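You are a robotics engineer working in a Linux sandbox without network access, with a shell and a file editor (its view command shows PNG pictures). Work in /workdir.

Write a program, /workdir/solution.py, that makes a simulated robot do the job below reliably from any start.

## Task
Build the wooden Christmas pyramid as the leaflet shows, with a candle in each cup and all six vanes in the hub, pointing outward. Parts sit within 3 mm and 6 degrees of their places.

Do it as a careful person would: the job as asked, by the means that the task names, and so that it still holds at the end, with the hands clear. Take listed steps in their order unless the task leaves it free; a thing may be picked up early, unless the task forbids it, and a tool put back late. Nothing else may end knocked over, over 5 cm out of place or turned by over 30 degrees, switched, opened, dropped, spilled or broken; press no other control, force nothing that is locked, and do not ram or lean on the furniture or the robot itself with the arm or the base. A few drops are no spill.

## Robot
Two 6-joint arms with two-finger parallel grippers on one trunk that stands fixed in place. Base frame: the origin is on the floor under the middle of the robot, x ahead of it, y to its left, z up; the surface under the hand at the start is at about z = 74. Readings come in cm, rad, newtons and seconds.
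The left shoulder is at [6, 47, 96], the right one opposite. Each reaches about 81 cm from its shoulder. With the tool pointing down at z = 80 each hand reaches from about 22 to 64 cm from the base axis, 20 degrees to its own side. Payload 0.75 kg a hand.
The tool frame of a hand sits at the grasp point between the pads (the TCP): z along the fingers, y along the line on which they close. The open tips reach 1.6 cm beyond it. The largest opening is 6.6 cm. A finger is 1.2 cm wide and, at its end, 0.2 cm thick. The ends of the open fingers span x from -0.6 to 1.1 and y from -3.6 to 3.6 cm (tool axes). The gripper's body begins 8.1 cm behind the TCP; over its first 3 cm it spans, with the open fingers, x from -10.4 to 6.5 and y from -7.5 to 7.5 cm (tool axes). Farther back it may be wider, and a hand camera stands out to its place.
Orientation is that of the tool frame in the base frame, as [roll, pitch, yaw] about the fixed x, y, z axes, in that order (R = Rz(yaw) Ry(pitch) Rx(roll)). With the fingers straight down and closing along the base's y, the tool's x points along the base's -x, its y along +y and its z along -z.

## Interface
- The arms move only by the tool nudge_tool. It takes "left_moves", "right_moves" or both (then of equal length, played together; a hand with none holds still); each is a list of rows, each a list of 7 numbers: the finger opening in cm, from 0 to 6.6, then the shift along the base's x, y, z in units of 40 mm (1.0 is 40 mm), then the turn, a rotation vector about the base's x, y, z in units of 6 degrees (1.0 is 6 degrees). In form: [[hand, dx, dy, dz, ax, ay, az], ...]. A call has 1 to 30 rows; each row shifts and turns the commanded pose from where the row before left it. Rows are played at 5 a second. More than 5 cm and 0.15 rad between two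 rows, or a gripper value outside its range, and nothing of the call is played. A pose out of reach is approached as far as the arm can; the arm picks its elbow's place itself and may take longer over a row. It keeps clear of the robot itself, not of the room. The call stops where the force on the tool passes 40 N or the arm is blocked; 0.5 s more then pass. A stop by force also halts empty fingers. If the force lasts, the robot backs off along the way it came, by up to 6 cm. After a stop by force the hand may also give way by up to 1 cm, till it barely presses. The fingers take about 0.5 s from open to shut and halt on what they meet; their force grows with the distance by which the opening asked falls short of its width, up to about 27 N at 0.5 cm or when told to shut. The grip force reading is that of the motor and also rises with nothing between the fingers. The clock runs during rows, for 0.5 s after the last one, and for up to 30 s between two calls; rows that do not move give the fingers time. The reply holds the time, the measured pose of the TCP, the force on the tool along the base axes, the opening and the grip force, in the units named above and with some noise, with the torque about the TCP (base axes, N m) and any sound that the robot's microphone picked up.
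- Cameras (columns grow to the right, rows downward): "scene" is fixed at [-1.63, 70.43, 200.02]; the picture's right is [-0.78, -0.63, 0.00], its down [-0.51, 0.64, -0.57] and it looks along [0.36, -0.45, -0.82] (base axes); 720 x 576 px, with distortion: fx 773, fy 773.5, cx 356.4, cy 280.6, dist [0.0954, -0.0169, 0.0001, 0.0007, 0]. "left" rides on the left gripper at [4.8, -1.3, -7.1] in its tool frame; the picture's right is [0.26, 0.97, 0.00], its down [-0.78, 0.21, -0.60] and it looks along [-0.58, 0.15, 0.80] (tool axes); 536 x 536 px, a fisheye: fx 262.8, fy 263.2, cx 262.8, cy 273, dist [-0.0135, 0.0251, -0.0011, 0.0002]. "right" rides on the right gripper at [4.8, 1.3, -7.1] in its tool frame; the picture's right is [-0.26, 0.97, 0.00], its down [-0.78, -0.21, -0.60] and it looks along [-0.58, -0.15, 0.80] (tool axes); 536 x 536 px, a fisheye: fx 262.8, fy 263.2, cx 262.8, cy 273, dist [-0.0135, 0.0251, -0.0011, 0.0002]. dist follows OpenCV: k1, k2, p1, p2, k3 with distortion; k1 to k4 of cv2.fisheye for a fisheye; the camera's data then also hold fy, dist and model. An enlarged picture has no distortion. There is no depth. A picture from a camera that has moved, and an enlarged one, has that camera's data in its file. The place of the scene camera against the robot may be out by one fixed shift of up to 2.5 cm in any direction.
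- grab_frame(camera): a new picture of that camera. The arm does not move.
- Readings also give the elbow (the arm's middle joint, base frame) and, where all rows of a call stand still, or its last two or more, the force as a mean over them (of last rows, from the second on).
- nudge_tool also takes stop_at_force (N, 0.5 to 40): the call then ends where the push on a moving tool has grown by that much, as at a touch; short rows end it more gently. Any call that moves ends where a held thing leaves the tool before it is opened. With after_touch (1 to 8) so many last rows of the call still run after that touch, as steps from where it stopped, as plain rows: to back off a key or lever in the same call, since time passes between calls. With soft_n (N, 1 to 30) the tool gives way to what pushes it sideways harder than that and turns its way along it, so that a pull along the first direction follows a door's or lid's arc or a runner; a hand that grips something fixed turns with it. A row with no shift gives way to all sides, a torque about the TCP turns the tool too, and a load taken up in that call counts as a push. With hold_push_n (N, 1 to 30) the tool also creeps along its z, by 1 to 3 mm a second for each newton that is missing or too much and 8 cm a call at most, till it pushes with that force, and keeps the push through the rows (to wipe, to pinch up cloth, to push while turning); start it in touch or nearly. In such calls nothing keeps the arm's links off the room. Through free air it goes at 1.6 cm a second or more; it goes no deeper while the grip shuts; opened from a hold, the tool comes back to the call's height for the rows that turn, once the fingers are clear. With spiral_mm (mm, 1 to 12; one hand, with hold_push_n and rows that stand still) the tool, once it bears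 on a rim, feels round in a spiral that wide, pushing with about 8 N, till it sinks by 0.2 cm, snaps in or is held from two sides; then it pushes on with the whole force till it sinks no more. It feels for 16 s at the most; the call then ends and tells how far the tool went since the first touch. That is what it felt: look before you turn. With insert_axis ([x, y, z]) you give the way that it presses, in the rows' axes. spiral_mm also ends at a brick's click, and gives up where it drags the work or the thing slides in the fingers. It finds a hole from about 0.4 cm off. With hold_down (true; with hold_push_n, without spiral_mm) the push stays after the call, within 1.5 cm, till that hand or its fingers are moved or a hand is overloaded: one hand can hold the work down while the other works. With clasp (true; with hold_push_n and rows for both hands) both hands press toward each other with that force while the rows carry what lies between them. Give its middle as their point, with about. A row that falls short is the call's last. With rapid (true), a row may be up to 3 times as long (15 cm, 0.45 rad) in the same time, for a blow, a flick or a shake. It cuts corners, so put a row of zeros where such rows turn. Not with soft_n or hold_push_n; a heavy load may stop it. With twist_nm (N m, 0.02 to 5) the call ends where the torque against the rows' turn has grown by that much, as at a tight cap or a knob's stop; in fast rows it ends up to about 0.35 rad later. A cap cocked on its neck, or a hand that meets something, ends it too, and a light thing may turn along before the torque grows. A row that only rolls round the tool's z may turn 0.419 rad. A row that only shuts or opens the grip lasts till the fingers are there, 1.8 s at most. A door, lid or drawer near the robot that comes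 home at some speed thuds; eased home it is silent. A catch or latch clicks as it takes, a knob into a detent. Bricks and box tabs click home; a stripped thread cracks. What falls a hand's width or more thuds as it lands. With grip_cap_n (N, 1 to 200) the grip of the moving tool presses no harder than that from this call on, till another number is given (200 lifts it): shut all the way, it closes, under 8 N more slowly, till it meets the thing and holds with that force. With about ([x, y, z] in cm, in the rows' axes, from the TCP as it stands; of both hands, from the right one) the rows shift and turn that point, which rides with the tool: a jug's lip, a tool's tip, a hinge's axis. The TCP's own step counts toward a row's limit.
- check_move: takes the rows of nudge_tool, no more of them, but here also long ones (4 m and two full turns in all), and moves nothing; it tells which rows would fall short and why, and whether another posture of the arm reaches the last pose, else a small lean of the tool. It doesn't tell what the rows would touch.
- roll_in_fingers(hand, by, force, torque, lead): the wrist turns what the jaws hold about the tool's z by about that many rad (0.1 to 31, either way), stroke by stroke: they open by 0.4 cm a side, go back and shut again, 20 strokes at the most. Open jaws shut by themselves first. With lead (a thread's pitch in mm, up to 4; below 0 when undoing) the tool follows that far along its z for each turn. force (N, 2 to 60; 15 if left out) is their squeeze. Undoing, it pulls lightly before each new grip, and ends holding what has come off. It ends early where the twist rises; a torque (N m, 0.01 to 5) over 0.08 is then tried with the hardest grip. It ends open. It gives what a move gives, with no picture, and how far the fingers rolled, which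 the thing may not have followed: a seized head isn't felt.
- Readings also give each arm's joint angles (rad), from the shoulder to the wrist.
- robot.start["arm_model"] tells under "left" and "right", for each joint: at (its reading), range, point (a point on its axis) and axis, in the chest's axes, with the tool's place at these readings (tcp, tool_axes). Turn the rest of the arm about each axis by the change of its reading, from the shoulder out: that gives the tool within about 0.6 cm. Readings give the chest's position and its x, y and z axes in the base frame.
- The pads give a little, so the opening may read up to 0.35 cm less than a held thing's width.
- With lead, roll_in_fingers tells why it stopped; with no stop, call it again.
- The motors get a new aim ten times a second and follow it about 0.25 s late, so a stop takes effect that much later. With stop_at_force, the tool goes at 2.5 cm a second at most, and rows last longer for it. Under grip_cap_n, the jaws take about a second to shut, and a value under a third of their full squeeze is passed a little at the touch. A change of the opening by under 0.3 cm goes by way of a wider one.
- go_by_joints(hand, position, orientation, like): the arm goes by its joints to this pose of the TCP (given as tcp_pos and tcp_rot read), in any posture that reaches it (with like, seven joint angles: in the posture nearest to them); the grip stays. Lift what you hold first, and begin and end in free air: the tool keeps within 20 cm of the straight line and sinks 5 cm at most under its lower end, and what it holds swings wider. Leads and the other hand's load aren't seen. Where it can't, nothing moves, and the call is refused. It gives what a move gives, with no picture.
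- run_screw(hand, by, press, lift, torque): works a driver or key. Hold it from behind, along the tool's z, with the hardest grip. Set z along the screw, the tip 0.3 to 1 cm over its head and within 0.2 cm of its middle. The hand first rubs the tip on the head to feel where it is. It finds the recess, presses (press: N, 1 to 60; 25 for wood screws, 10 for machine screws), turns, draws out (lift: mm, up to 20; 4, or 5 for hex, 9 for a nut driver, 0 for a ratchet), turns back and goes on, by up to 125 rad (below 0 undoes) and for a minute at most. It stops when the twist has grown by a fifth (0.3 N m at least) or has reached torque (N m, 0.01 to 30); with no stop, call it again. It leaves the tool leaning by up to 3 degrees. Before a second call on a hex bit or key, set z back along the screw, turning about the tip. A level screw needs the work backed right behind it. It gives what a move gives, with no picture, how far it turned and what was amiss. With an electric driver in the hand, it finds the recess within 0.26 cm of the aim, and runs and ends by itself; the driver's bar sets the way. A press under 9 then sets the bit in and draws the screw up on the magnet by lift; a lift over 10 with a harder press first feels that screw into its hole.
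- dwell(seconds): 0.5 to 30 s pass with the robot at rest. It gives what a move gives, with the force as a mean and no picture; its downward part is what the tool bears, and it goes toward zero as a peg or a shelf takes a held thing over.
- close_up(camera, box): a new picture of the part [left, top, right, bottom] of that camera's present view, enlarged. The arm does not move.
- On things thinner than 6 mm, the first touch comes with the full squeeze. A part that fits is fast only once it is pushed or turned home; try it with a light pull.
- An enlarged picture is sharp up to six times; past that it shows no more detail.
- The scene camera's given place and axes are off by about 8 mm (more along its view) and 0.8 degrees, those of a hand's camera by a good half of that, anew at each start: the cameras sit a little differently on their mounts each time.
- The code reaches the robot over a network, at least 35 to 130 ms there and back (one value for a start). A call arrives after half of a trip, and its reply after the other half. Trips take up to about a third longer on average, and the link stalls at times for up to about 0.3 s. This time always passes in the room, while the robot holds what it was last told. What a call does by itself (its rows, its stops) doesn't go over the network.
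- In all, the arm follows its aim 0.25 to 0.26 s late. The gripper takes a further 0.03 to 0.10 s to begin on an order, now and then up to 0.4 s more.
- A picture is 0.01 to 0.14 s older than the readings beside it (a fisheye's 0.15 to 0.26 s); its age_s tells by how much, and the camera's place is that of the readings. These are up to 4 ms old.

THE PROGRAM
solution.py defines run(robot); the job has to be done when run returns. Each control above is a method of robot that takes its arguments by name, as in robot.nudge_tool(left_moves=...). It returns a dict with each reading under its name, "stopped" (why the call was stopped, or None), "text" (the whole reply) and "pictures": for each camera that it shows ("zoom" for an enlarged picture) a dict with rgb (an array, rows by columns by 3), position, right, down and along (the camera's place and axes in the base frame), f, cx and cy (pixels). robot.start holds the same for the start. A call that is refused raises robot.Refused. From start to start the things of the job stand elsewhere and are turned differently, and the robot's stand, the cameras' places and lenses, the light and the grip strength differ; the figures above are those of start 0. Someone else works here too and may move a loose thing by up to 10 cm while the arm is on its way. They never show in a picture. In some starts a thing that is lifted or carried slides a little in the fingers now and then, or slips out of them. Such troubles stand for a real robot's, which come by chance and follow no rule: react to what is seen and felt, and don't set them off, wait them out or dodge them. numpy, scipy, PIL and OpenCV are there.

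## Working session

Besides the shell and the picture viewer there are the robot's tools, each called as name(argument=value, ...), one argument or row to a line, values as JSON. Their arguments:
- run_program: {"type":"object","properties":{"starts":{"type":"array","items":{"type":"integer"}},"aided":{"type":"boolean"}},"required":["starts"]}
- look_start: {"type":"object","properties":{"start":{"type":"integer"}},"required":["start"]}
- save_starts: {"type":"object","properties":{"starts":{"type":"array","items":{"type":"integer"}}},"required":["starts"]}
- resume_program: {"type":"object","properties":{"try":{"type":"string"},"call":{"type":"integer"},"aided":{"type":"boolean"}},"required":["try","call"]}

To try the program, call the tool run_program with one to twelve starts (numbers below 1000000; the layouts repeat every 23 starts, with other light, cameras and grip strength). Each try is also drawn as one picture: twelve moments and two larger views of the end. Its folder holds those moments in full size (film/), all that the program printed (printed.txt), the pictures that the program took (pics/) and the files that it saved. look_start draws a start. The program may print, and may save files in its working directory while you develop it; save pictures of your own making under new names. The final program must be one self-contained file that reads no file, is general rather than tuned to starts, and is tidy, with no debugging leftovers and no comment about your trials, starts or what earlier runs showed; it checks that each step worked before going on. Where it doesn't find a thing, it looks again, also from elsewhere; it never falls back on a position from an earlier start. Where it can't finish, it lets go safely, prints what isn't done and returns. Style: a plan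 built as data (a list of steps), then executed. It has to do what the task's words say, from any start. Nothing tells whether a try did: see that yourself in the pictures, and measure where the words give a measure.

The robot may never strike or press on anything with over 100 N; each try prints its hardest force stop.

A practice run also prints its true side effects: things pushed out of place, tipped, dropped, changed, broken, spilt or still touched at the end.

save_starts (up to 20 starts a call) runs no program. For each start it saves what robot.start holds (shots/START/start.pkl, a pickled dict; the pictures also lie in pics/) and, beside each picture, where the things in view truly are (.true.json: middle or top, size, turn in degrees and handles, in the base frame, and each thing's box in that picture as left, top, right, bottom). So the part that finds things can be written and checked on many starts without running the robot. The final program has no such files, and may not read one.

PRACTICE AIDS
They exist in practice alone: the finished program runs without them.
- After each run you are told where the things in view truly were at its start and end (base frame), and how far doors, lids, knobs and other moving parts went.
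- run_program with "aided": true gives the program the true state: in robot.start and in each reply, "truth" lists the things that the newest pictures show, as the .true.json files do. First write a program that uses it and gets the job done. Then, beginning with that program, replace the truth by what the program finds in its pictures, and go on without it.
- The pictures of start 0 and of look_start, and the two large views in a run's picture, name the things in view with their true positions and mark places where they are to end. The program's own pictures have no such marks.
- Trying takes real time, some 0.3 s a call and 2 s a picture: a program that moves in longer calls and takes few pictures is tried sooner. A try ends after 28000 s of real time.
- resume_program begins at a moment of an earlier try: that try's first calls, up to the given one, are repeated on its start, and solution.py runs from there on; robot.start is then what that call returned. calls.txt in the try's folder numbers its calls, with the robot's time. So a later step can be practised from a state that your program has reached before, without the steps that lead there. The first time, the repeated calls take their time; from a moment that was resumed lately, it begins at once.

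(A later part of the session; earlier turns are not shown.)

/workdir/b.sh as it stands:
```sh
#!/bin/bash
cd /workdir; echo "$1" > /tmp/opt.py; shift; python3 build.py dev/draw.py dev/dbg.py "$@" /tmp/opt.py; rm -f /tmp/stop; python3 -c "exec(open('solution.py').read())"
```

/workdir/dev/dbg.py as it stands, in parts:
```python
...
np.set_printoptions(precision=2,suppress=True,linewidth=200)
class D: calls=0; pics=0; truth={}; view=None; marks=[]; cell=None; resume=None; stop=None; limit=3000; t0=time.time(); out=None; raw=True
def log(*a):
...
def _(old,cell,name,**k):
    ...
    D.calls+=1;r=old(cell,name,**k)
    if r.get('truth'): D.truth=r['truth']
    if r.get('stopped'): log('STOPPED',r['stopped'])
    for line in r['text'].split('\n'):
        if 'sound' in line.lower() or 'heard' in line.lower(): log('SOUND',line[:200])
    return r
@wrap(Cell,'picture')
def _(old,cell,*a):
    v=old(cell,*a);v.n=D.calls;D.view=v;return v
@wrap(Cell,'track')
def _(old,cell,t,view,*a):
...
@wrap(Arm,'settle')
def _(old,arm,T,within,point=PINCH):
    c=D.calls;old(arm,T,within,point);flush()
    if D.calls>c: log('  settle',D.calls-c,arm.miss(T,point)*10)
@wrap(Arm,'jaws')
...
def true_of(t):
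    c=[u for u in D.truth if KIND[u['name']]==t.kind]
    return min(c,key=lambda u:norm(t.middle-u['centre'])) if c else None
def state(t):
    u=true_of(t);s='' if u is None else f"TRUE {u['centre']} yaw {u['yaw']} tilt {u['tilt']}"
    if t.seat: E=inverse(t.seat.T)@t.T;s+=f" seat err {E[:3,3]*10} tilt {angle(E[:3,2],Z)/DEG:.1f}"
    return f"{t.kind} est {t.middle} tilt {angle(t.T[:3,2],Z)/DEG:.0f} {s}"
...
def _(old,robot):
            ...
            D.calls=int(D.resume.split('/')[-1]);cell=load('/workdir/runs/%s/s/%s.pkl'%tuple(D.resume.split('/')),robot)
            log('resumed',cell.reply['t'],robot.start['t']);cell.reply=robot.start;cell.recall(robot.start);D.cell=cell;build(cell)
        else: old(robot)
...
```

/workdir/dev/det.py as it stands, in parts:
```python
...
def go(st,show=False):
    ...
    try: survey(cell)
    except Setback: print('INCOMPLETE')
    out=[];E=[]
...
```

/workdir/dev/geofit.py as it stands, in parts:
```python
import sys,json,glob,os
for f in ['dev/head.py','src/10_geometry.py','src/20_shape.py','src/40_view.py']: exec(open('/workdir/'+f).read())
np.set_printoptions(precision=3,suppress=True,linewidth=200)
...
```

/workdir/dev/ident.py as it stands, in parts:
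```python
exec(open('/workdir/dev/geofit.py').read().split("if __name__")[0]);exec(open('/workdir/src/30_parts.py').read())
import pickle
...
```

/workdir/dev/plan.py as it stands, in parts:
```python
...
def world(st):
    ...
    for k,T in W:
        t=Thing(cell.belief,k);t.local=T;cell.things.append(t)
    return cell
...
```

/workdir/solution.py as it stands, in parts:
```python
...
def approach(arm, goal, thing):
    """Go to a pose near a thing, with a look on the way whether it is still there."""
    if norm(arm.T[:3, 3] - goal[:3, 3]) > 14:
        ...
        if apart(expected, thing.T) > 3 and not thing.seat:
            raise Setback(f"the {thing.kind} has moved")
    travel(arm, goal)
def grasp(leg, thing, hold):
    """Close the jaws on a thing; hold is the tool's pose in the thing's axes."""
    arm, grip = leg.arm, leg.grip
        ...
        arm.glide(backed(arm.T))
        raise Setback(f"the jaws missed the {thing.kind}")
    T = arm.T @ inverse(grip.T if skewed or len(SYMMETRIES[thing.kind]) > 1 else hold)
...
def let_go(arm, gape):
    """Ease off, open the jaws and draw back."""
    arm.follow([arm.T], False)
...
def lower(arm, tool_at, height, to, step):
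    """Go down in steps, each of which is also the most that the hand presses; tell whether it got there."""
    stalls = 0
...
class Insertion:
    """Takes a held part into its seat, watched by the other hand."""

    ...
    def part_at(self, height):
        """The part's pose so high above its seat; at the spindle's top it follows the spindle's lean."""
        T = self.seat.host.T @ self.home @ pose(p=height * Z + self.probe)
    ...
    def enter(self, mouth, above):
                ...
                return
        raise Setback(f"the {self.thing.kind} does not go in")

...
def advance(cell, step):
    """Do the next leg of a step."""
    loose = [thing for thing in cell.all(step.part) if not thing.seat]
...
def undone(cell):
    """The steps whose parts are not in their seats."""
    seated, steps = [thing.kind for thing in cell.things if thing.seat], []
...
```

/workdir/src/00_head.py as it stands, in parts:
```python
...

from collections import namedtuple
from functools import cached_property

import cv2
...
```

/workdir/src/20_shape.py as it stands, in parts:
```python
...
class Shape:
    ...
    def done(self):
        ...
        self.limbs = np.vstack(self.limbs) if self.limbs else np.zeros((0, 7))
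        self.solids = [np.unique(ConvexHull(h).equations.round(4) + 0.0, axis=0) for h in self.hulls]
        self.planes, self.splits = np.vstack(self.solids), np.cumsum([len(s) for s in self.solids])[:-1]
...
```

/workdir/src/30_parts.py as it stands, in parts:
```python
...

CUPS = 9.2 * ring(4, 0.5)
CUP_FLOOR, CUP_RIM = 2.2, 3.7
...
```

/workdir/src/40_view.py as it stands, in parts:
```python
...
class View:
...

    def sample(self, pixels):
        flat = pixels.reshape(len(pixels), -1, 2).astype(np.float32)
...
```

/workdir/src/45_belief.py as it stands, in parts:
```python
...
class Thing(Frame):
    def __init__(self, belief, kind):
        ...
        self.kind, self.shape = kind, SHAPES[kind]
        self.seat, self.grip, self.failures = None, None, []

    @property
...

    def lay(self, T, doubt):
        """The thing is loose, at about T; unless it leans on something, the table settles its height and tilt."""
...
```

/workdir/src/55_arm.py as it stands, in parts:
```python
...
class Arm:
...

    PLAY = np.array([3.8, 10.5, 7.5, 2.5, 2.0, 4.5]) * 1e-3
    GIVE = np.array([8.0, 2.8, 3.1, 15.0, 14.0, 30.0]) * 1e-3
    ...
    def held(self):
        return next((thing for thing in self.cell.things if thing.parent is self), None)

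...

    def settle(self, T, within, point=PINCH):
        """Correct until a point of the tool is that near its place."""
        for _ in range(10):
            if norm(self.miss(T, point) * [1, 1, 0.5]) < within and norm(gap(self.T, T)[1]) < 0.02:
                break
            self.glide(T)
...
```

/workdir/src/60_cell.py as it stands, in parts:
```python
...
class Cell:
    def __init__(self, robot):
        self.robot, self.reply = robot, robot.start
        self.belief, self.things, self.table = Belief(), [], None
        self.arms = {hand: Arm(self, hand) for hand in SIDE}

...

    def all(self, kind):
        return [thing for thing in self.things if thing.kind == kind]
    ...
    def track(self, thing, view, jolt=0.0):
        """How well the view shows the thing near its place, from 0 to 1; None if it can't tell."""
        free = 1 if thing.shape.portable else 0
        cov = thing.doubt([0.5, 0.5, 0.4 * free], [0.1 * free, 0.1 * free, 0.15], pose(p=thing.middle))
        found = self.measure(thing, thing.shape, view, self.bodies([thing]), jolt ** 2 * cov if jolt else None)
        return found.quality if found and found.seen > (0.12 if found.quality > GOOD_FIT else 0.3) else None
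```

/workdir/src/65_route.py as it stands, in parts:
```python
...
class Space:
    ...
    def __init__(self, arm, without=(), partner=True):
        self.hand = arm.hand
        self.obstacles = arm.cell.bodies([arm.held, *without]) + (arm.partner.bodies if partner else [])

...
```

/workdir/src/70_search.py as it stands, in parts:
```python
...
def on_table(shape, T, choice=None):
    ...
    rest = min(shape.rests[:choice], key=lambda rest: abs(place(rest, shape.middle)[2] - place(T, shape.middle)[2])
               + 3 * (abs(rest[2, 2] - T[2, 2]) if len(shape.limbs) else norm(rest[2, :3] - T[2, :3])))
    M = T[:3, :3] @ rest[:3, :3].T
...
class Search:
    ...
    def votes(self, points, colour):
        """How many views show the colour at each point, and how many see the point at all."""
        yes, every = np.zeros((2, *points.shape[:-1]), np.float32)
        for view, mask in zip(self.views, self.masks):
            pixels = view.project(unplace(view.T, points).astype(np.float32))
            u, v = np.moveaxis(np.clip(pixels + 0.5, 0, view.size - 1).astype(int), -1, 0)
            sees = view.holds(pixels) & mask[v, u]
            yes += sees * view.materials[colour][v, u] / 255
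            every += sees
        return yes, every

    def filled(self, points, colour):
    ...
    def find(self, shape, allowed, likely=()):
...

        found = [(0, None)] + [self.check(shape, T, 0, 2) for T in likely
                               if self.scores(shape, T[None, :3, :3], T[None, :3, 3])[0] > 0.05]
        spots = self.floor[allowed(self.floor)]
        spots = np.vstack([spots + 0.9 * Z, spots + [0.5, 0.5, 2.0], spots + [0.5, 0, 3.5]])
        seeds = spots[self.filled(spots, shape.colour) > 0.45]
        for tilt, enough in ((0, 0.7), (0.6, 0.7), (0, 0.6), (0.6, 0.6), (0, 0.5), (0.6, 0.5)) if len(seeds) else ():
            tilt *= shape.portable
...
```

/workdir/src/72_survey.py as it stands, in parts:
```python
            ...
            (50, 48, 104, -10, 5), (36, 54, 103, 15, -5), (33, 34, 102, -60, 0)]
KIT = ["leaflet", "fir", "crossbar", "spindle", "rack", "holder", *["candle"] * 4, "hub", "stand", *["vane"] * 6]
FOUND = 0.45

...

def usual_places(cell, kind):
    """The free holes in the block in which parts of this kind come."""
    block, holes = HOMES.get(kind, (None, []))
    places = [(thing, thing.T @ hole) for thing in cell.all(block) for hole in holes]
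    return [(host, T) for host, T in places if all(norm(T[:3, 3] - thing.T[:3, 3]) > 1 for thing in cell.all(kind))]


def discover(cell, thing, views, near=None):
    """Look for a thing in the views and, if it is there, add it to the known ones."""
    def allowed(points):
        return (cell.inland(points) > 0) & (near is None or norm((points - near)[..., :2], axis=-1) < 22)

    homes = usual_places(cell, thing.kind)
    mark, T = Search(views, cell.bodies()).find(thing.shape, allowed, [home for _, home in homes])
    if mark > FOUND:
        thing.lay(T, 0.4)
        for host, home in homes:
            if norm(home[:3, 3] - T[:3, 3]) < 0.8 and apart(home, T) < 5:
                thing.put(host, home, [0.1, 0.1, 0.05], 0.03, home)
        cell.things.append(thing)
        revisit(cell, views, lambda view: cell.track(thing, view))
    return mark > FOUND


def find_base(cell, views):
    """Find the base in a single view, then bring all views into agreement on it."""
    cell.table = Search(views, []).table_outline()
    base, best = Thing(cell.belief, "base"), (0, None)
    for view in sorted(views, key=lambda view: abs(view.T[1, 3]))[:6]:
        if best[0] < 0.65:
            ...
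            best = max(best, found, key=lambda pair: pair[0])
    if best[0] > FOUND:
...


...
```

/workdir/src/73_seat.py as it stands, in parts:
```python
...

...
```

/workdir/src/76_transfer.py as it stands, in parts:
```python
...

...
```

View /workdir/runs/020_start14/film.png

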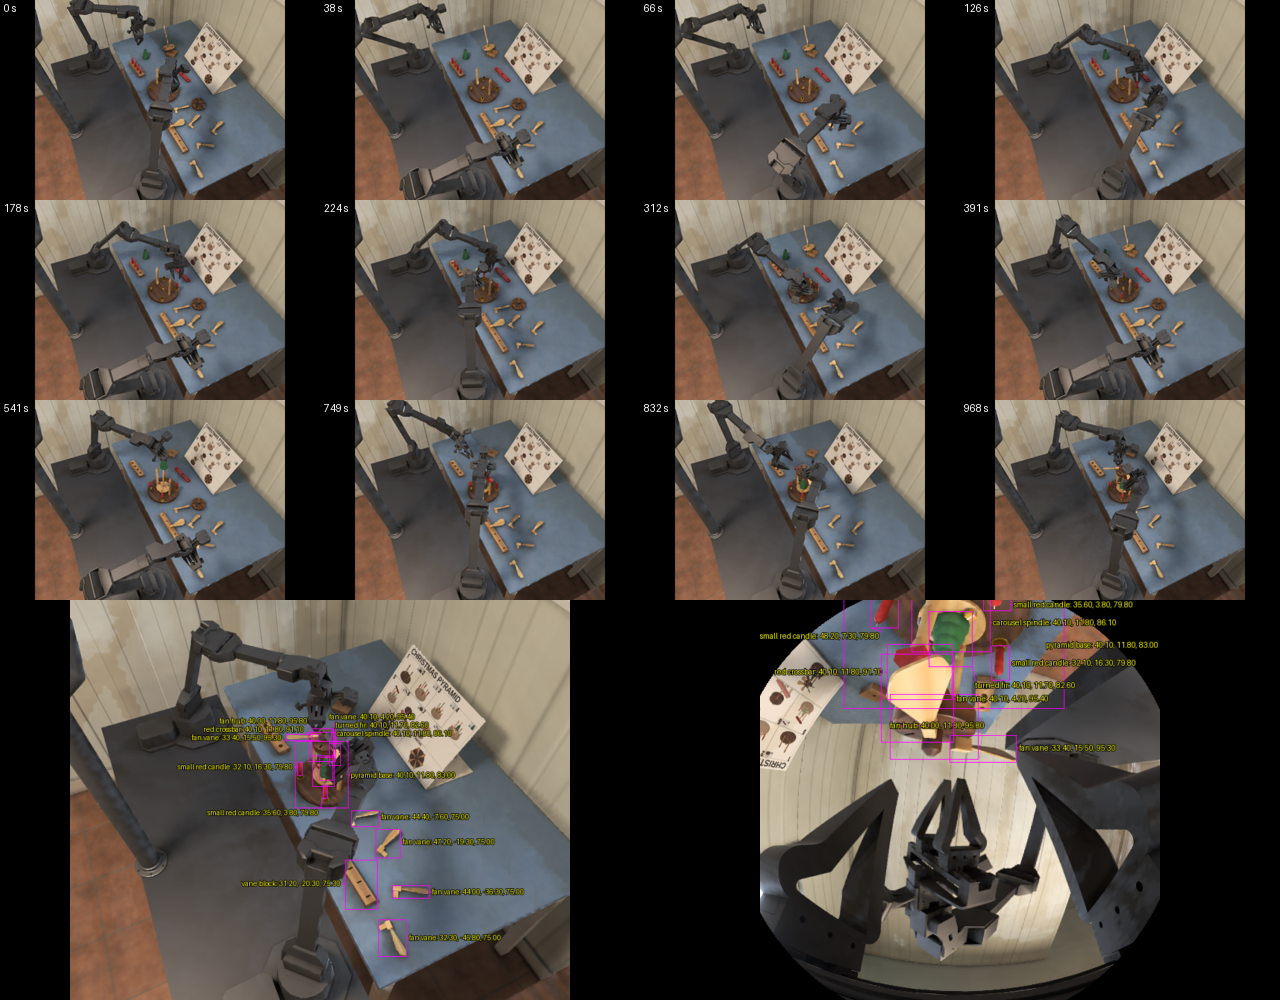

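```bash
cd /workdir; git init -q 2>/dev/null; printf 'runs\nshots\npics\n*.png\n*.jpg\nstart0\n' > .gitignore; git add -A >/dev/null 2>&1; git commit -qm "before recovery" >/dev/null 2>&1 || cp -r src /tmp/src_before
git mv src/73_seat.py src/32_steps.py 2>/dev/null || mv src/73_seat.py src/32_steps.py
python3 - <<'E'
exec(open('dev/ed.py').read())
sub('32_steps','''        return self.host.T @ self.local
''','''        return self.host.T @ self.local

    def holds(self, thing, distance, degrees):
        """Whether the thing sits here within these limits."""
        there = inverse(self.T) @ thing.T
        spin = 0 if thing.shape.round else min(angle(there[:3, 0], T[:3, 0]) for T in SYMMETRIES[thing.kind])
        return norm(there[:3, 3]) < distance and max(angle(there[:3, 2], Z), spin) < degrees * DEG


def free_seats(cell, step):
    taken = [thing.seat.local for thing in cell.all(step.part) if thing.seat]
    return [Seat(host, local, step.mouths) for host in cell.all(step.host) for local in step.places
            if not any(local is T for T in taken)]
''')
sub('20_shape','''        self.solids = [''','''        self.round = len(self.limbs) > 0
        self.solids = [''')
s=open('src/70_search.py').read().replace('len(shape.limbs)','shape.round');open('src/70_search.py','w').write(s)
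sub('30_parts','''CUPS = 9.2''','''KIT = ["base", "leaflet", "fir", "crossbar", "spindle", "rack", "holder", *["candle"] * 4, "hub", "stand", *["vane"] * 6]
CUPS = 9.2''')
sub('45_belief','''        self.seat, self.grip, self.failures = None, None, []
''','''        self.found, self.handled, self.seat, self.grip, self.failures = False, False, None, None, []

    @property
    def stack(self):
        """The thing and those on which it rides."""
        return [self] + (self.parent.stack if isinstance(self.parent, Thing) else [])
''')
sub('45_belief','''    def lay(self, T, doubt):''','''    def upset(self):
        """The covariance of the sudden shifts that the thing may suffer."""
        if self.grip:
            return self.doubt([0.4, 0.1, 0.4], [0.05, 0.15, 0.05], self.parent.T @ pose(p=PINCH))
        if self.seat:
            return self.doubt([0.2, 0.2, 0.4], [0.05, 0.05, 0.15], self.T)
        return self.doubt([0.5, 0.5, 0.05], [0.01, 0.01, 0.15], pose(p=self.middle))

    def lay(self, T, doubt):''')
sub('55_arm','[3.8, 10.5, 7.5, 2.5, 2.0, 4.5]','[4.2, 12.3, 7.5, 1.7, 1.3, 3.6]')
sub('55_arm','''        for _ in range(10):
            if norm(self.miss(T, point) * [1, 1, 0.5]) < within and norm(gap(self.T, T)[1]) < 0.02:
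                break''','''        for _ in range(6):
            if norm(self.miss(T) * [1, 1, 0.5]) < within and norm(gap(self.T, T)[1]) < 0.02:
                break''')
sub('55_arm','''    def settle(self, T, within, point=PINCH):
        """Correct until a point of the tool is that near its place."""''','''    def settle(self, T, within):
        """Correct until the fingertips are that near their place."""''')
sub('55_arm','for thing in self.cell.things if thing.parent','for thing in self.cell.kit if thing.parent')
sub('60_cell','''        self.belief, self.things, self.table = Belief(), [], None
''','''        self.belief, self.table = Belief(), None
        self.kit = [Thing(self.belief, kind) for kind in KIT]
''')
sub('60_cell','''    def all(self, kind):''','''    @property
    def things(self):
        """The things whose places are known."""
        return [thing for thing in self.kit if all(under.found for under in thing.stack)]

    def all(self, kind):''')
sub('60_cell','''        free = 1 if thing.shape.portable else 0
        cov = thing.doubt([0.5, 0.5, 0.4 * free], [0.1 * free, 0.1 * free, 0.15], pose(p=thing.middle))
        found = self.measure(thing, thing.shape, view, self.bodies([thing]), jolt ** 2 * cov if jolt else None)
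        return found.quality if found and found.seen > (0.12 if found.quality > GOOD_FIT else 0.3) else None
''','''        found = self.measure(thing, thing.shape, view, self.bodies([thing]), jolt ** 2 * thing.upset() if jolt else None)
        return found.quality if found and found.seen > (0.12 if found.quality > GOOD_FIT else 0.3) else None

    def scan(self, view):
        """Track everything in a wide view; give the things in whose places it shows the bare table."""
        gone, mask = [], view.uncovered(view.robot)
        for thing in self.things:
            mark, skin = self.track(thing, view), thing.shape.skin
            if mark is not None and mark < GOOD_FIT and not thing.grip:
                blue, seen = view.votes(place(thing.T, skin[:, :3] - 0.12 * skin[:, 3:6]), BLUE, mask)
                if blue.sum() > 0.3 * seen.sum() + 5:
                    gone.append(thing)
        return gone
''')
sub('40_view','''    def sample(self, pixels):''','''    def votes(self, points, colour, mask):
        """How well the colour shows at each point, and whether the point is in view and on the mask."""
        pixels = self.project(unplace(self.T, points).astype(np.float32))
        u, v = np.moveaxis(np.clip(pixels + 0.5, 0, self.size - 1).astype(int), -1, 0)
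        seen = self.holds(pixels) & mask[v, u]
        return seen * self.materials[colour][v, u] / 255, seen

    def sample(self, pixels):''')
sub('70_search','''        yes, every = np.zeros((2, *points.shape[:-1]), np.float32)
        for view, mask in zip(self.views, self.masks):
            pixels = view.project(unplace(view.T, points).astype(np.float32))
            u, v = np.moveaxis(np.clip(pixels + 0.5, 0, view.size - 1).astype(int), -1, 0)
            sees = view.holds(pixels) & mask[v, u]
            yes += sees * view.materials[colour][v, u] / 255
            every += sees
        return yes, every
''','''        return sum(np.array(view.votes(points, colour, mask), np.float32) for view, mask in zip(self.views, self.masks))
''')
sub('70_search','''        found = [(0, None)] + [self.check(shape, T, 0, 2) for T in likely
                               if self.scores(shape, T[None, :3, :3], T[None, :3, 3])[0] > 0.05]
''','''        found = [(0, None)]
        for T in likely:
            for tilt in (0, 0.4) if self.scores(shape, T[None, :3, :3], T[None, :3, 3])[0] > 0.05 else ():
                mark, twin = self.check(shape, T, tilt, 3)
                found.append((mark - 0.25 * tilt, twin))
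''')
s=open('src/72_survey.py').read()
s=s[:s.index('def usual_places')].replace('''KIT = ["leaflet", "fir", "crossbar", "spindle", "rack", "holder", *["candle"] * 4, "hub", "stand", *["vane"] * 6]\n''','')+'''def usual_places(cell, kind):
    """The free holes in the block in which parts of this kind come, and their free seats."""
    block, holes = HOMES.get(kind, (None, []))
    seats = [Seat(thing, hole, None) for thing in cell.all(block) for hole in holes]
    if any(thing.handled and thing.kind == kind for thing in cell.kit):
        seats += free_seats(cell, next(step for step in PLAN if step.part == kind))
    return [seat for seat in seats if all(norm(seat.T[:3, 3] - thing.T[:3, 3]) > 1 for thing in cell.all(kind))]


def discover(cell, thing, views, near=None, least=FOUND):
    """Look for a thing in the views and, if it is there, note its place."""
    def allowed(points):
        return (cell.inland(points) > 0) & (near is None or norm((points - near)[..., :2], axis=-1) < 22)

    seats, count = usual_places(cell, thing.kind), len(SLOTS) if thing.kind == "hub" else 2
    likely = [seat.T @ T for seat in seats for T in (SYMMETRIES["hub"][:4] if thing.kind == "hub" else [np.eye(4)])]
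    mark, T = Search(views, cell.bodies()).find(thing.shape, allowed, likely)
    if mark > least:
        if any(other.parent is thing for other in cell.kit):
            T = min((T @ pose(about_z(2 * np.pi * k / count)) for k in range(count)), key=lambda T: apart(T, thing.T))
        thing.lay(T, 0.4)
        for seat in seats:
            if seat.holds(thing, 0.8, 15):
                thing.put(seat.host, T if seat.mouths else seat.T, [0.1, 0.1, 0.2 if seat.mouths else 0.05], 0.03, seat.T)
                thing.seat = seat if seat.mouths else None
        thing.found = True
        revisit(cell, views, lambda view: cell.track(thing, view))


def take_stock(cell, views, near=None):
    """Strike off the things that have gone from their places, and look for all that are missing."""
    gone = []
    revisit(cell, views, lambda view: gone.extend(cell.scan(view)))
    for thing in gone:
        thing.found = gone.count(thing) < 2
    for thing in cell.kit:
        if not thing.found:
            discover(cell, thing, views, near)


def find_base(cell, views):
    """Find the base in a single view, then bring all views into agreement on it."""
    cell.table = Search(views, []).table_outline()
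    base, best = cell.kit[0], (0, None)
    for view in sorted(views, key=lambda view: abs(view.T[1, 3]))[:6]:
        if best[0] < 0.65:
            found = Search([view], []).find(base.shape, lambda points: cell.inland(points) > 0)
            best = max(best, found, key=lambda pair: pair[0])
    if best[0] > FOUND:
        base.lay(best[1], 2.0)
        base.found = True
        views.sort(key=lambda view: norm(view.T[:3, 3] - base.middle))
        revisit(cell, views, lambda view: cell.track(base, view))
        cell.table = Search(views, cell.bodies()).table_outline()
    return base.found


def survey(cell):
    """Learn where the cameras sit, how the readings err and where everything lies."""
    views = []
    for arm in cell.arms.values():
        arm.glide(shifted(arm.T, Z * max(0.5, 103 - arm.T[2, 3])), 2)
    for stray in (0, 1, 1):
        fresh = []
        for arm in cell.arms.values():
            own = overview(arm, stray)
            for shape, T in finger_bodies(np.eye(4), WIDE):
                finger = Frame(cell.belief, arm, T, spread(0.03, 0.004))
                revisit(cell, own, lambda view: cell.measure(finger, shape, view, []))
            fresh += own
        views = fresh + views[:6]
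        if cell.things or find_base(cell, views):
            take_stock(cell, views)
        if all(thing.found for thing in cell.kit if thing.shape.portable or thing.kind == "base"):
            break


'''
open('src/72_survey.py','w').write(s)

sub('76_transfer','''class Transfer:''','''def free_spots(cell, thing, low, high, margin, count):
    """Random points in a box, if possible with that margin to the other things and to the table's edge."""
    spots = RANDOM.uniform(low, high, (20 * count, 3))
    room = np.min([shape.beyond(unplace(T, spots)) for shape, T in cell.bodies([thing])] + [cell.inland(spots)], axis=0)
    return spots[np.argsort(-np.minimum(room, margin), kind="stable")[:count]]


class Transfer:''')
sub('76_transfer','''LIFT = 3.5
''','''LIFT = 3.5
ON_TABLE, IN_AIR = ([26, -45, TABLE], [58, 45, TABLE]), ([28, -22, 83], [50, 22, 100])
''')
sub('76_transfer','''        shape, others = self.thing.shape, self.cell.bodies([self.thing])

        def free_spots(low, high, margin, count):
            spots = RANDOM.uniform(low, high, (20 * count, 3))
            room = np.min([other.beyond(unplace(T, spots)) for other, T in others] + [self.cell.inland(spots)], axis=0)
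            return spots[np.argsort(-np.minimum(room, margin), kind="stable")[:count]]

''','''        cell, thing, shape = self.cell, self.thing, self.thing.shape
''')
sub('76_transfer','free_spots([26, -45, TABLE], [58, 45, TABLE], radius','free_spots(cell, thing, *ON_TABLE, radius')
sub('76_transfer','free_spots([28, -22, 83], [50, 22, 100], radius','free_spots(cell, thing, *IN_AIR, radius')
sub('76_transfer','("lay", "again", 2.0)','("lay", "again", np.inf if thing.kind == "spindle" else 2.0)')

s=open('src/78_look.py').read()
s=s[:s.index('def sight(')].replace('''SEATED_PLAY = {"spindle": (0.02, [0.015, 0.015, 0]), "hub": (0.04, [0.015, 0.015, 0.04]), "fir": (0.05, 0.015)}''','''SEATED_PLAY = {"hub": (0.02, [0.015, 0.015, 0.04]), "vane": (0.01, 0.015)}''')+'''def slacken(thing):
    """Allow for what a thing may have crept since it was last seen."""
    if thing.grip:
        thing.loosen(0.01, 0.004, thing.parent.T @ pose(p=PINCH))
    elif thing.parent:
        thing.loosen(*SEATED_PLAY.get(thing.kind, (0.003, 0.0002)), thing.T)
    else:
        thing.loosen([0.05, 0.05, 0], 0.003 * Z, pose(p=thing.middle))


def sight(arms, things, points=None, jolt=1.0):
    """Close-ups by these hands that bring the things' places up to date; one that is plainly gone is lost."""
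    points = place(things[0].T, things[0].shape.corners) if points is None else points
    for thing in dict.fromkeys(under for thing in things for under in thing.stack):
        slacken(thing)
    marks = {thing: [] for thing in things}
    for arm in arms:
        view = arm.cell.picture(arm, points)
        for thing in things:
            marks[thing].append(arm.cell.track(thing, view, jolt))
    for thing in things:
        told = [mark for mark in marks[thing] if mark is not None]
        if told and max(told) < GOOD_FIT:
            raise Lost(thing)


def glance(arm):
    """A wide look at whether anything has been moved."""
    gone = arm.cell.scan(arm.cell.picture(arm))
    if gone:
        raise Lost(gone[0])


def look_for(cell, thing):
    """Look for a thing from where the hands are, then round its last place, then all over the table."""
    spot, views = np.r_[thing.middle[:2], TABLE + 1], []
    free = sorted((arm for arm in cell.arms.values() if not arm.held), key=lambda arm: norm(shoulder(arm.hand) - spot))
    thing.found = False
    if not thing.shape.portable:
        discover(cell, thing, [cell.picture(arm) for arm in cell.arms.values()], spot, 0.65)
    fence = [(other.shape, shifted(other.T, 8 * way)) for other in cell.kit if thing in other.stack for way in ring(6)]
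    for _ in range(0 if thing.found else 4):
        park(free[0].partner)
        if go_and_watch(free[0], spot + 7 * ring(8), others=[view.T[:3, 3] for view in views], keep_off=fence,
                        reach=(24, 42), rise=0.85):
            views.append(cell.picture(free[0]))
    if views:
        take_stock(cell, views, spot)
    if not thing.found:
        take_stock(cell, views + [view for arm in free for view in overview(arm, 1)])
    if not thing.found:
        raise Setback(f"the {thing.kind} is nowhere to be seen")


def confirm_seat(thing):
    if not thing.seat.holds(thing, 0.27, 6.5):
        thing.seat = None
        raise Setback(f"the {thing.kind} does not sit right")


def inspect(cell):
    """Look the whole work over from both sides."""
    seated = sorted((thing for thing in cell.things if thing.seat), key=lambda thing: len(thing.stack))
    for arm in cell.arms.values():
        park(arm.partner)
        if go_and_watch(arm, np.array([thing.middle for thing in seated]), reach=(30, 40)):
            for host in dict.fromkeys(thing.parent for thing in seated):
                group = [host] + [thing for thing in seated if thing.parent is host]
                sight([arm], group, np.vstack([place(thing.T, thing.shape.corners) for thing in group]))
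    for thing in seated:
        confirm_seat(thing)


'''
open('src/78_look.py','w').write(s)
sub('65_route','''        self.obstacles = arm.cell.bodies([arm.held, *without]) + (arm.partner.bodies if partner else [])''','''        self.obstacles = [thing.body for thing in arm.cell.kit if thing not in (arm.held, *without)]
        self.obstacles += arm.partner.bodies if partner else []''')
E
cat > src/80_skills.py <<'E'
# ---------------------------------------------------------------- handling parts

EMPTY = 0.05


def approach(arm, goal, thing):
    """Go to a pose near a thing, with a look on the way whether it is still there."""
    if norm(arm.T[:3, 3] - goal[:3, 3]) > 14:
        travel(arm, goal, 9)
        expected = thing.T
        sight([arm], [thing], jolt=2.0)
        if apart(expected, thing.T) > 3:
            raise Setback(f"the {thing.kind} has moved")
        glance(arm)
    travel(arm, goal)


def grasp(leg, thing, hold):
    """Close the jaws on a thing; hold is the tool's pose in the thing's axes."""
    arm, grip = leg.arm, leg.grip
    skewed = leg.action == "pick" and grip.skew.trace() < 3.99
    arm.opening = grip.gape
    thing.failures.append((arm, grip.T))
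    approach(arm, backed(thing.T @ hold), thing)
    sight([arm], [thing])
    if norm(arm.miss(backed(thing.T @ hold))) > 1.5 or apart(arm.T, backed(thing.T @ hold)) > 9:
        raise Setback(f"the {thing.kind} has moved")
    arm.glide(backed(thing.T @ hold, 2.2))
    sight([arm], [thing])
    arm.glide(thing.T @ hold, 0.5, False)
    arm.settle(thing.T @ hold, 0.1)
    if skewed:
        for opening, rise in ((1.6, 0), (1.2, 0.2), (0.8, 0.4), (0.4, 0.5)):
            arm.opening = opening + grip.width - 0.26
            arm.glide(shifted(thing.T @ hold, rise * (thing.kind == "vane") * Z), free=False)
    arm.jaws(0)
    thing.handled = True
    if arm.width < EMPTY or not skewed and abs(arm.width + 0.13 - grip.width) > 0.4:
        let_go(arm, grip.gape)
        sight([arm], [thing], jolt=2.0)
        raise Setback(f"the jaws missed the {thing.kind}")
    thing.put(arm, arm.T @ inverse(grip.T if skewed else hold), np.array([0.15, 0.06, 0.15]) * (1 + 2 * skewed),
              np.array([0.02, 0.04, 0.02]) * (1 + 3 * skewed), arm.T @ pose(p=PINCH))
    thing.grip, thing.seat = grip, None
    thing.failures.pop()


def let_go(arm, gape):
    """Ease off, open the jaws and draw back."""
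    arm.follow([arm.T], False)
    arm.jaws(arm.width + 0.5)
    arm.opening = max(arm.opening, gape)
    arm.glide(backed(arm.T), 0.7)


def lift_clear(arm, least):
    """Raise the held part until it is free of whatever it was in or on."""
    thing = arm.held
    for height in np.arange(least, SPINDLE_LENGTH, 0.5):
        body = [(thing.shape, shifted(thing.T, height * Z))]
        if min(clearance(body, arm.cell.bodies([thing]), 1.0), headroom(body)) > 0.6:
            if height:
                arm.glide(shifted(arm.T, height * Z), 0.5)
            return


def pick(leg, thing):
    park(leg.arm.partner)
    grasp(leg, thing, inverse(thing.T) @ leg.tool)
    lift_clear(leg.arm, LIFT)
    sight([leg.arm], [thing])


def hand_over(leg, thing):
    hold = inverse(leg.tool @ thing.local) @ leg.taker.tool
    park(leg.arm.partner)
    travel(leg.arm, leg.tool)
    sight([leg.arm], [thing])
    grasp(leg.taker, thing, hold)
    let_go(leg.arm, leg.grip.gape)
    sight([leg.arm, leg.taker.arm], [thing])


def lower(arm, tool_at, height, to, step):
    """Go down in steps, each of which is also the most that the hand presses; tell whether it got there."""
    stalls = 0
    while height() > to and stalls < 2:
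        before = height()
        aim = max(before - step, to - 0.35)
        arm.glide(tool_at(aim), 0.15 + step / 8, False)
        stalls = stalls + 1 if before - height() < 0.22 * (before - aim) else 0
    return height() <= to


def set_down(leg, thing):
    arm = leg.arm
    park(arm.partner)
    travel(arm, shifted(leg.tool, LIFT * Z))
    glance(arm)
    arm.cell.track(thing, arm.cell.picture(arm, place(thing.T, thing.shape.corners)), 1.0)
    down = shifted(leg.tool, -headroom([(thing.shape, leg.tool @ thing.local), *finger_bodies(leg.tool, arm.width)]) * Z)
    arm.glide(shifted(down, 1.0 * Z), 0.6)
    lower(arm, lambda h: shifted(down, h * Z), lambda: -arm.miss(down)[2], -0.5, 0.35)
    thing.grip = None
    thing.lay(on_table(thing.shape, thing.T, 1), 0.2 if leg.grip.slant.trace() > 3.99 else 0.8)
    let_go(arm, leg.grip.gape)
    sight([arm], [thing], jolt=2.0)


def put_aside(arm):
    """Lay the held part on a free spot, as nearly in a pose of rest as the arm allows."""
    thing, space, options = arm.held, Space(arm, partner=False), []
    for spot in free_spots(arm.cell, thing, *ON_TABLE, thing.shape.radius + 4, 400):
        T = pose(turn(RANDOM.normal(0, 0.6, 3)) @ about_z(RANDOM.uniform(-np.pi, np.pi)) @ about_y(np.pi)) @ thing.local
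        T = shifted(T, (spot - place(T, thing.shape.middle)) * [1, 1, 0] - headroom([(thing.shape, T)]) * Z)
        tool = T @ inverse(thing.local)
        cost = strain(arm.hand, np.array([tool, backed(tool), shifted(tool, LIFT * Z)])).max()
        if cost < np.inf:
            cramp = 1 - space.room(tool, thing.grip.gape, limit=1.0)
            options.append((cost + apart(T, on_table(thing.shape, T)) + 8 * cramp, tool))
    set_down(Leg("lay", arm, thing.grip, min(options, key=lambda option: option[0])[1], None), thing)


class Insertion:
    """Takes a held part into its seat, watched by the other hand."""

    def __init__(self, leg, thing):
        self.arm, self.seat, self.thing = leg.arm, leg.taker, thing
        self.home = inverse(self.seat.host.T) @ leg.tool @ thing.local
        self.tip = thing.shape.low[2] * Z
        self.guides = self.arm.cell.all("spindle") if thing.kind in ("fir", "crossbar", "hub") else []
        self.eyes, self.probe = [self.arm], np.zeros(3)

    def part_at(self, height):
        """The part's pose so high above its seat; at the spindle's top it follows the spindle's lean."""
        T = self.seat.host.T @ self.home @ pose(p=height * Z + self.probe)
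        for spindle in self.guides:
            off = unplace(T, place(spindle.T, SPINDLE_LENGTH * Z)) * [1, 1, 0] + self.probe
            T = T @ pose(p=off * ramp(self.seat.mouths[0] - height, 3.0, 1.0))
        return T

    def tool_at(self, height):
        return self.part_at(height) @ inverse(self.thing.local)

    def height(self):
        return unplace(self.seat.T, place(self.thing.T, self.tip))[2] - self.tip[2]

    def offset(self):
        """How far the part's tip lies beside its way in."""
        return norm(place(self.part_at(self.height()), self.tip) - place(self.thing.T, self.tip))

    def around(self, height, radius):
        return place(self.part_at(height), self.tip + radius * ring(8))

    def post_watch(self):
        """Bring the other hand's camera to where it sees the last mouth from a new side."""
        arm, mouths = self.arm, self.seat.mouths
        way = [self.tool_at(height) for height in np.arange(0, mouths[0] + 2, 4)] + [backed(self.tool_at(0))]
        if go_and_watch(arm.partner, self.around(mouths[-1] + 0.3, 1.2), others=[eye.camera.T[:3, 3] for eye in self.eyes],
                        keep_off=[body for T in way for body in arm_bodies(arm.hand, T, WIDE)]):
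            self.eyes = [arm, arm.partner]

    def look(self, mouth):
        points = np.vstack([place(self.thing.T, self.thing.shape.corners), self.around(mouth - 2, 3)])
        if self.seat.host.shape.portable:
            points = np.vstack([points, place(self.seat.host.T, self.seat.host.shape.corners)])
        points = points[norm(points - place(self.part_at(mouth), self.tip), axis=1) < 9.5]
        sight(self.eyes, [self.seat.host, self.thing, *self.guides], points)
        if self.offset() > 2.5 or slack(joints_for(self.arm.hand, self.tool_at(mouth))) < -0.05:
            raise Setback(f"the {self.thing.kind} is far from its way in")

    def line_up(self, mouth, above):
        """Hover over the mouth, then sink towards it in shrinking steps, in which no joint has to turn back."""
        for _ in range(3):
            self.arm.settle(self.tool_at(mouth + above), 0.2)
            self.look(mouth)
            if self.offset() < 0.4 and above < 1.5:
                break
            above = 1.0
        for _ in range(9):
            above = self.height() - mouth
            if above < 0.14 or above < 0.4 and self.offset() < 0.05:
                break
            self.arm.glide(self.tool_at(mouth + 0.6 * above))

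    def enter(self, mouth):
        for attempt in range(7):
            if attempt:
                self.arm.glide(shifted(self.arm.T, (mouth + 1.2 - self.height()) * Z), 0.5)
            if attempt in (2, 5):
                self.post_watch()
            self.probe = 0.1 * ring(4)[attempt % 4] * (attempt > 2)
            self.line_up(mouth, 1.0 if attempt else 2.0)
            if lower(self.arm, self.tool_at, self.height, mouth - 0.6, 0.35):
                return
        raise Setback(f"the {self.thing.kind} does not go in")

    def run(self):
        arm, thing, host = self.arm, self.thing, self.seat.host
        park(arm.partner)
        approach(arm, self.tool_at(self.seat.mouths[0] + 2), host)
        self.post_watch()
        for mouth in self.seat.mouths:
            lower(arm, self.tool_at, self.height, mouth + 2.4, 4)
            self.enter(mouth)
        lower(arm, self.tool_at, self.height, 1.2, 4)
        lower(arm, self.tool_at, self.height, -1.5, 0.45)
        if self.height() > 0.6:
            raise Setback(f"the {thing.kind} sticks on its way in")
        gape, thing.grip, thing.seat = thing.grip.gape, None, self.seat
        thing.put(host, host.T @ self.home, [0.04, 0.04, 0.3], 0.04 if thing.kind in SEATED_PLAY else 0.002, thing.T)
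        let_go(arm, gape)
        sight(self.eyes, [host, thing], place(thing.T, thing.shape.corners))
        confirm_seat(thing)


ACTIONS = {"pick": pick, "pass": hand_over, "lay": set_down, "seat": lambda leg, thing: Insertion(leg, thing).run()}


E
cat > src/85_shove.py <<'E'
# ---------------------------------------------------------------- pushing with shut fingertips

FINGERTIP = np.array([0.36, 0, 1.6])


def plan_shove(cell, movers, point, motion, length):
    """An arm and its tool poses that come down behind a point of the first mover and push it along; or None.

    The motion gives the movers' displacement for each share of the way, which is so many cm long.
    """
    lead, step, options = 28, 0.25, []
    track = np.array([place(motion(k * step / length), point) for k in range(-lead, int(length / step) + 1)])
    before, after = [thing.body for thing in movers], [(movers[0].shape, motion(1) @ movers[0].T)]
    for arm, tilt, roll in product(cell.arms.values(), np.arange(0, 80, 10) * DEG, (0, np.pi)):
        x, y, _ = track[lead:].mean(0) - shoulder(arm.hand)
        R = about_z(np.arctan2(y, x)) @ about_y(np.pi - tilt) @ about_z(roll)
        tools = np.array([pose(R, spot - R @ FINGERTIP) for spot in track])
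        strains = strain(arm.hand, np.array([tools, pose(p=LIFT * Z) @ tools])).max(0)
        options.append((strains[lead - 6:].max() + tilt ** 2, arm, tools, strains))
    for _, arm, tools, strains in sorted((v for v in options if v[0] < np.inf), key=lambda v: v[0]):
        def last_clear(limit, bodies, margin):
            return next((k for k in range(limit, 0, -1) if clearance(arm_bodies(arm.hand, tools[k], 0), bodies, 1) > margin), 0)

        first, last, space = last_clear(lead, before, 0.6), last_clear(len(tools) - 1, after, 0), Space(arm, movers, False)
        if 0 < first < last and strains[first:].max() < np.inf and all(space.room(T, 0) > 0.1 for T in tools[first:last:3]):
            return arm, [*tools[first:last:2], tools[last], tools[last], tools[max(last - 3, first)]]
    return None


def shove(arm, tools, thing):
    park(arm.partner)
    arm.opening, expected = 0.0, thing.T
    approach(arm, shifted(tools[0], LIFT * Z), thing)
    sight([arm], [thing])
    if apart(expected, thing.T) > 2:
        raise Setback(f"the {thing.kind} has moved")
    arm.glide(shifted(tools[0], 1.0 * Z), 0.6)
    arm.settle(tools[0], 0.15)
    arm.follow(tools, False)
    arm.glide(shifted(tools[-1], LIFT * Z), 0.6)


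def plan_hub_turn(cell, spin):
    """A seated vane and a shove against its neck that turns the hub by this angle; or None."""
    hub, vanes = cell.all("hub")[0], [vane for vane in cell.all("vane") if vane.seat]

    def motion(share):
        return pose(about_z(share * spin), hub.middle) @ pose(p=-hub.middle)

    def reach(vane):
        return min(norm(place(motion(0.5), vane.middle) - shoulder(hand)) for hand in SIDE)

    for vane in sorted(vanes, key=reach):
        plan = plan_shove(cell, [vane, *vanes], place(vane.T, [3.8, 0, -0.5]), motion, 7.2 * abs(spin))
        if plan:
            return vane, plan
    return None


def turn_hub(spin, vane, plan):
    hub = vane.parent
    shove(*plan, vane)
    hub.local = pose(about_z(spin)) @ hub.local
    hub.loosen(0, 0.08 * Z, hub.T)
    sight(plan[:1], [vane, hub], np.vstack([place(thing.T, thing.shape.corners) for thing in (vane, hub)]))


def rake(cell, thing):
    """Push a part for which there is no grip to where it lies nearer and freer."""
    others, options = cell.bodies([thing]), []

    def room(shift):
        return clearance([(thing.shape, shifted(thing.T, shift))], others, 3.0)

    for shift in ring(40) * RANDOM.uniform(3, 9, (40, 1)):
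        goal = thing.middle + shift
        if cell.inland(goal) > 7 and all(room(share * shift) > min(room(0), 0.3) - 0.1 for share in shares(1, 0.15)):
            reach = min(norm((goal - shoulder(hand))[:2]) for hand in SIDE)
            options.append((max(reach - 50, 0) - room(shift), shift))
    point = np.r_[thing.middle[:2], TABLE + max(headroom([thing.body]), 0) + 0.6]
    for _, shift in sorted(options, key=lambda option: option[0]):
        plan = plan_shove(cell, [thing], point, lambda share: pose(p=share * shift), norm(shift))
        if plan:
            shove(*plan, thing)
            thing.lay(shifted(thing.T, shift), 1.0)
            look_for(cell, thing)
            return
    raise Lost(thing)


E
cat > src/90_run.py <<'E'
# ---------------------------------------------------------------- working through the plan

PATIENCE = 24


def best_transfer(cell, step):
    """The cost and the legs of a good way to do a step, and the part that it takes."""
    seats, loose = free_seats(cell, step), [thing for thing in cell.all(step.part) if not thing.seat]
    if step.host == "base":
        seats = [max(seats, key=lambda seat: seat.T[0, 3])]
    loose = [thing for thing in loose if thing.grip] or [thing for thing in loose if thing.handled] or loose
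    best = (np.inf, [], loose[RANDOM.integers(len(loose))])
    for thing in loose:
        if best[0] > 6:
            best = min(best, (*Transfer(cell, thing, seats).solve(), thing), key=lambda option: option[0])
    return best


def better_hub_turn(cell, step, cost):
    """A turn of the hub that brings a free slot to face an arm, if that makes the step easier."""
    hub, best = cell.all("hub")[0], None
    for hand in SIDE:
        views = [unplace(seat.T, shoulder(hand)) + SLOTS[0][:3, 3] for seat in free_seats(cell, step)]
        spin, local = min((np.arctan2(y, x) for x, y, _ in views), key=abs), hub.local
        hub.local = pose(about_z(spin)) @ local
        turned = best_transfer(cell, step)[0] + 1.5 if abs(spin) > 15 * DEG else np.inf
        hub.local, spin = local, np.clip(spin, -70 * DEG, 70 * DEG)
        plan = turned < cost and plan_hub_turn(cell, spin)
        if plan:
            cost, best = turned, (spin, *plan)
    return best


def advance(cell, step):
    """Do the next leg of a step."""
    for kind in (step.host, step.part):
        if not any(kind == step.host or not thing.seat for thing in cell.all(kind)):
            raise Lost(next(under for thing in cell.kit if thing.kind == kind for under in thing.stack if not under.found))
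    cost, legs, thing = best_transfer(cell, step)
    hub_turn = step.host == "hub" and cost > 2.5 and not thing.grip and better_hub_turn(cell, step, cost)
    if hub_turn:
        turn_hub(*hub_turn)
    elif legs:
        ACTIONS[legs[0].action](legs[0], thing)
    elif thing.grip:
        put_aside(thing.parent)
    else:
        rake(cell, thing)


def undone(cell):
    """The steps whose parts are not in their seats."""
    seated, steps = [thing.kind for thing in cell.kit if thing.seat and thing.found], []
    for step in PLAN:
        if step.part in seated:
            seated.remove(step.part)
        else:
            steps.append(step)
    return steps


def free_hands(cell):
    """Take the hands away from what they touch; give the part that has slipped out of one, if any."""
    fallen = None
    for arm in sorted(cell.arms.values(), key=lambda arm: bool(arm.held)):
        thing = arm.held
        if thing:
            arm.jaws(0)
        if thing and arm.width < EMPTY:
            fallen, thing.grip = thing, None
            thing.lay(on_table(thing.shape, thing.T), 2.0)
        if arm.held:
            lift_clear(arm, 0)
        elif Space(arm).room(arm.T, arm.width) < 0.5:
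            let_go(arm, arm.opening)
    return fallen


def find_in_hand(thing):
    """Look from two sides at a part that has shifted in the fingers; if that doesn't find it, lay it down."""
    arm = thing.parent
    for jolt in (1.5, 3.0, 5.0):
        go_and_watch(arm.partner, place(thing.T, thing.shape.cloud[::9] * 1.2), others=[arm.camera.T[:3, 3]])
        points = place(thing.T, thing.shape.middle + 1.5 * (thing.shape.corners - thing.shape.middle))
        marks = [arm.cell.track(thing, arm.cell.picture(eye, points), jolt) or 0 for eye in (arm.partner, arm)]
        if max(marks) > 0.65:
            return
    put_aside(arm)


def recover(cell, setback):
    lost = free_hands(cell) or getattr(setback, "thing", None)
    if lost and lost.grip:
        find_in_hand(lost)
    elif lost:
        look_for(cell, lost)


def build(cell):
    """Do the steps in their order and look the result over; give up on a step that keeps failing."""
    setback, effort = None, Counter()
    while max(effort.values(), default=0) < PATIENCE:
        steps = undone(cell)
        effort[len(steps)] += 1
        try:
            if setback:
                recover(cell, setback)
                setback = None
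            elif steps:
                advance(cell, steps[0])
            else:
                inspect(cell)
                return
        except Setback as trouble:
            print("Setback:", trouble)
            setback = trouble


def withdraw(cell):
    """Lay down whatever is still held and take both hands out of the way."""
    for arm in sorted(cell.arms.values(), key=lambda arm: not arm.held) * 3:
        with suppress(Setback):
            free_hands(cell)
            if arm.held:
                put_aside(arm)
            park(arm)


def run(robot):
    cell = Cell(robot)
    with suppress(Setback):
        survey(cell)
    if cell.things:
        build(cell)
    withdraw(cell)
    steps = undone(cell)
    print("Not done: " + ", ".join(step.name for step in steps) if steps else "The pyramid is built.")
E
python3 - <<'E'
exec(open('dev/ed.py').read())
sub('00_head','''from collections import namedtuple
from functools import cached_property
''','''from collections import Counter, namedtuple
from contextlib import suppress
from functools import cached_property
from itertools import product
''')
sub('dev/dbg.py','''def _(old,arm,T,within,point=PINCH):
    c=D.calls;old(arm,T,within,point);flush()
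    if D.calls>c: log('  settle',D.calls-c,arm.miss(T,point)*10)''','''def _(old,arm,T,within):
    c=D.calls;old(arm,T,within);flush()
    if D.calls>c: log('  settle',D.calls-c,arm.miss(T)*10)
@wrap(Insertion,'line_up')
def _(old,s,mouth,above):
    old(s,mouth,above);log('  lined up above %.1f off %.1f'%((s.height()-mouth)*10,s.offset()*10))
for _n in ('turn_hub','rake','look_for','put_aside','find_in_hand','inspect','withdraw','survey'):
    @wrap(G,_n)
    def _(old,*a):
        log('==',old.__name__,*[getattr(v,'kind',getattr(v,'hand','%.0f'%(v/DEG) if isinstance(v,float) else '')) for v in a],'t',D.cell.reply['t'] if D.cell else 0)
        try: old(*a)
        finally:
            flush()
            for t in [v for v in a if isinstance(v,Thing)] or ([t for t in D.cell.kit if t.seat] if old.__name__=='inspect' else []): log('  ->' if old.__name__!='inspect' else '  =>',t.found,state(t))
            if old.__name__ in('survey','look_for'): log('== missing',[t.kind for t in D.cell.kit if not t.found])''')
sub('dev/dbg.py',"tilt {angle(E[:3,2],Z)/DEG:.1f}\"","tilt {angle(E[:3,2],Z)/DEG:.1f}\"+(' yaw %.1f'%(E[1,0]/DEG))*(t.kind=='vane')")
sub('dev/dbg.py',"    if r.get('truth'): D.truth=r['truth']\n","""    if r.get('truth'):
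        D.truth=r['truth']
        for u in D.truth:
            k=KIND.get(u['name'])
            if k and KIT.count(k)==1:
                t=cell.kit[KIT.index(k)]
                if k in D.seen and not t.handled and norm(np.subtract(u['centre'],D.seen[k]))>0.5: log('== MOVED',k,D.seen.pop(k),u['centre'],'hands',*[a.T[:3,3].round() for a in cell.arms.values()])
                D.seen.setdefault(k,u['centre'])
""")
sub('dev/dbg.py',"class D: calls=0;","class D: seen={}; calls=0;")
sub('dev/dbg.py',"if KIND[u['name']]==t.kind","if KIND.get(u['name'])==t.kind")
sub('dev/dbg.py',"D.cell=cell;build(cell)","D.cell=cell;build(cell);withdraw(cell)")
sub('dev/plan.py',"t=Thing(cell.belief,k);t.local=T;cell.things.append(t)","t=next(t for t in cell.kit if t.kind==k and not t.found);t.local=T;t.found=True")
E
cat dev/det.py; git log --oneline | head -3
```

```text
exec(open('/workdir/dev/lib.py').read())
exec(open('/workdir/dev/draw.py').read())
class Fake:
    def __init__(s,start): s.start=start
Arm.glide=lambda *a:None
MARK=[];_find=Search.find
def find(s,shape,*a):
    r=_find(s,shape,*a);MARK.append((shape,r));return r
Search.find=find
def go(st,show=False):
    global overview
    start,log,truth=pickle.load(open(f'/workdir/runs/017_start{st}/log.pkl','rb'));t0=time.time();MARK.clear()
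    cell=Cell(Fake(start));views=[]
    for h,p,r in log:
        v=View(p);v.arm=cell.arms[h];v.readings=r;views.append(v)
    def overview(arm,stray):
        if stray: raise Setback
        return [v for v in views if v.arm is arm]
    try: survey(cell)
    except Setback: print('INCOMPLETE')
    out=[];E=[]
    for t in cell.things:
        E.append(min([t.middle-u['centre'] for u in truth if KIND[u['name']]==t.kind!='leaflet'],key=norm,default=np.full(3,np.nan)))
    med=np.nanmedian(E,0)
    for t,e in zip(cell.things,E):
        m=min([r for s,r in MARK if s is t.shape and r[1] is not None],key=lambda r:norm(r[1][:3,3]-t.T[:3,3]))[0];e=norm(e-med)
        out.append(f"{t.kind[:3]} {m*100:.0f}/{e*10:.0f}"+'!!'*int(e>.75))
    print(st,med.round(2),' '.join(out),'%.1fs'%(time.time()-t0),[(k,round(float(r[0]),2)) for s,r in MARK for k in SHAPES if SHAPES[k] is s and r[0]<FOUND])
    if show:
        ims=[overlay(views[i],cell.bodies(),1.2) for i in (1,5,8,11)];cv2.imwrite('/workdir/m.png',np.vstack([np.hstack(ims[:2]),np.hstack(ims[2:])]))
    pickle.dump(([(t.kind,t.T) for t in cell.things],cell.table),open(f'/workdir/dev/world{st}.pkl','wb'))
    return cell
if __name__=='__main__':
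    for st in sys.argv[1:]: go(st,len(sys.argv)==2)bash: git: command not found
```

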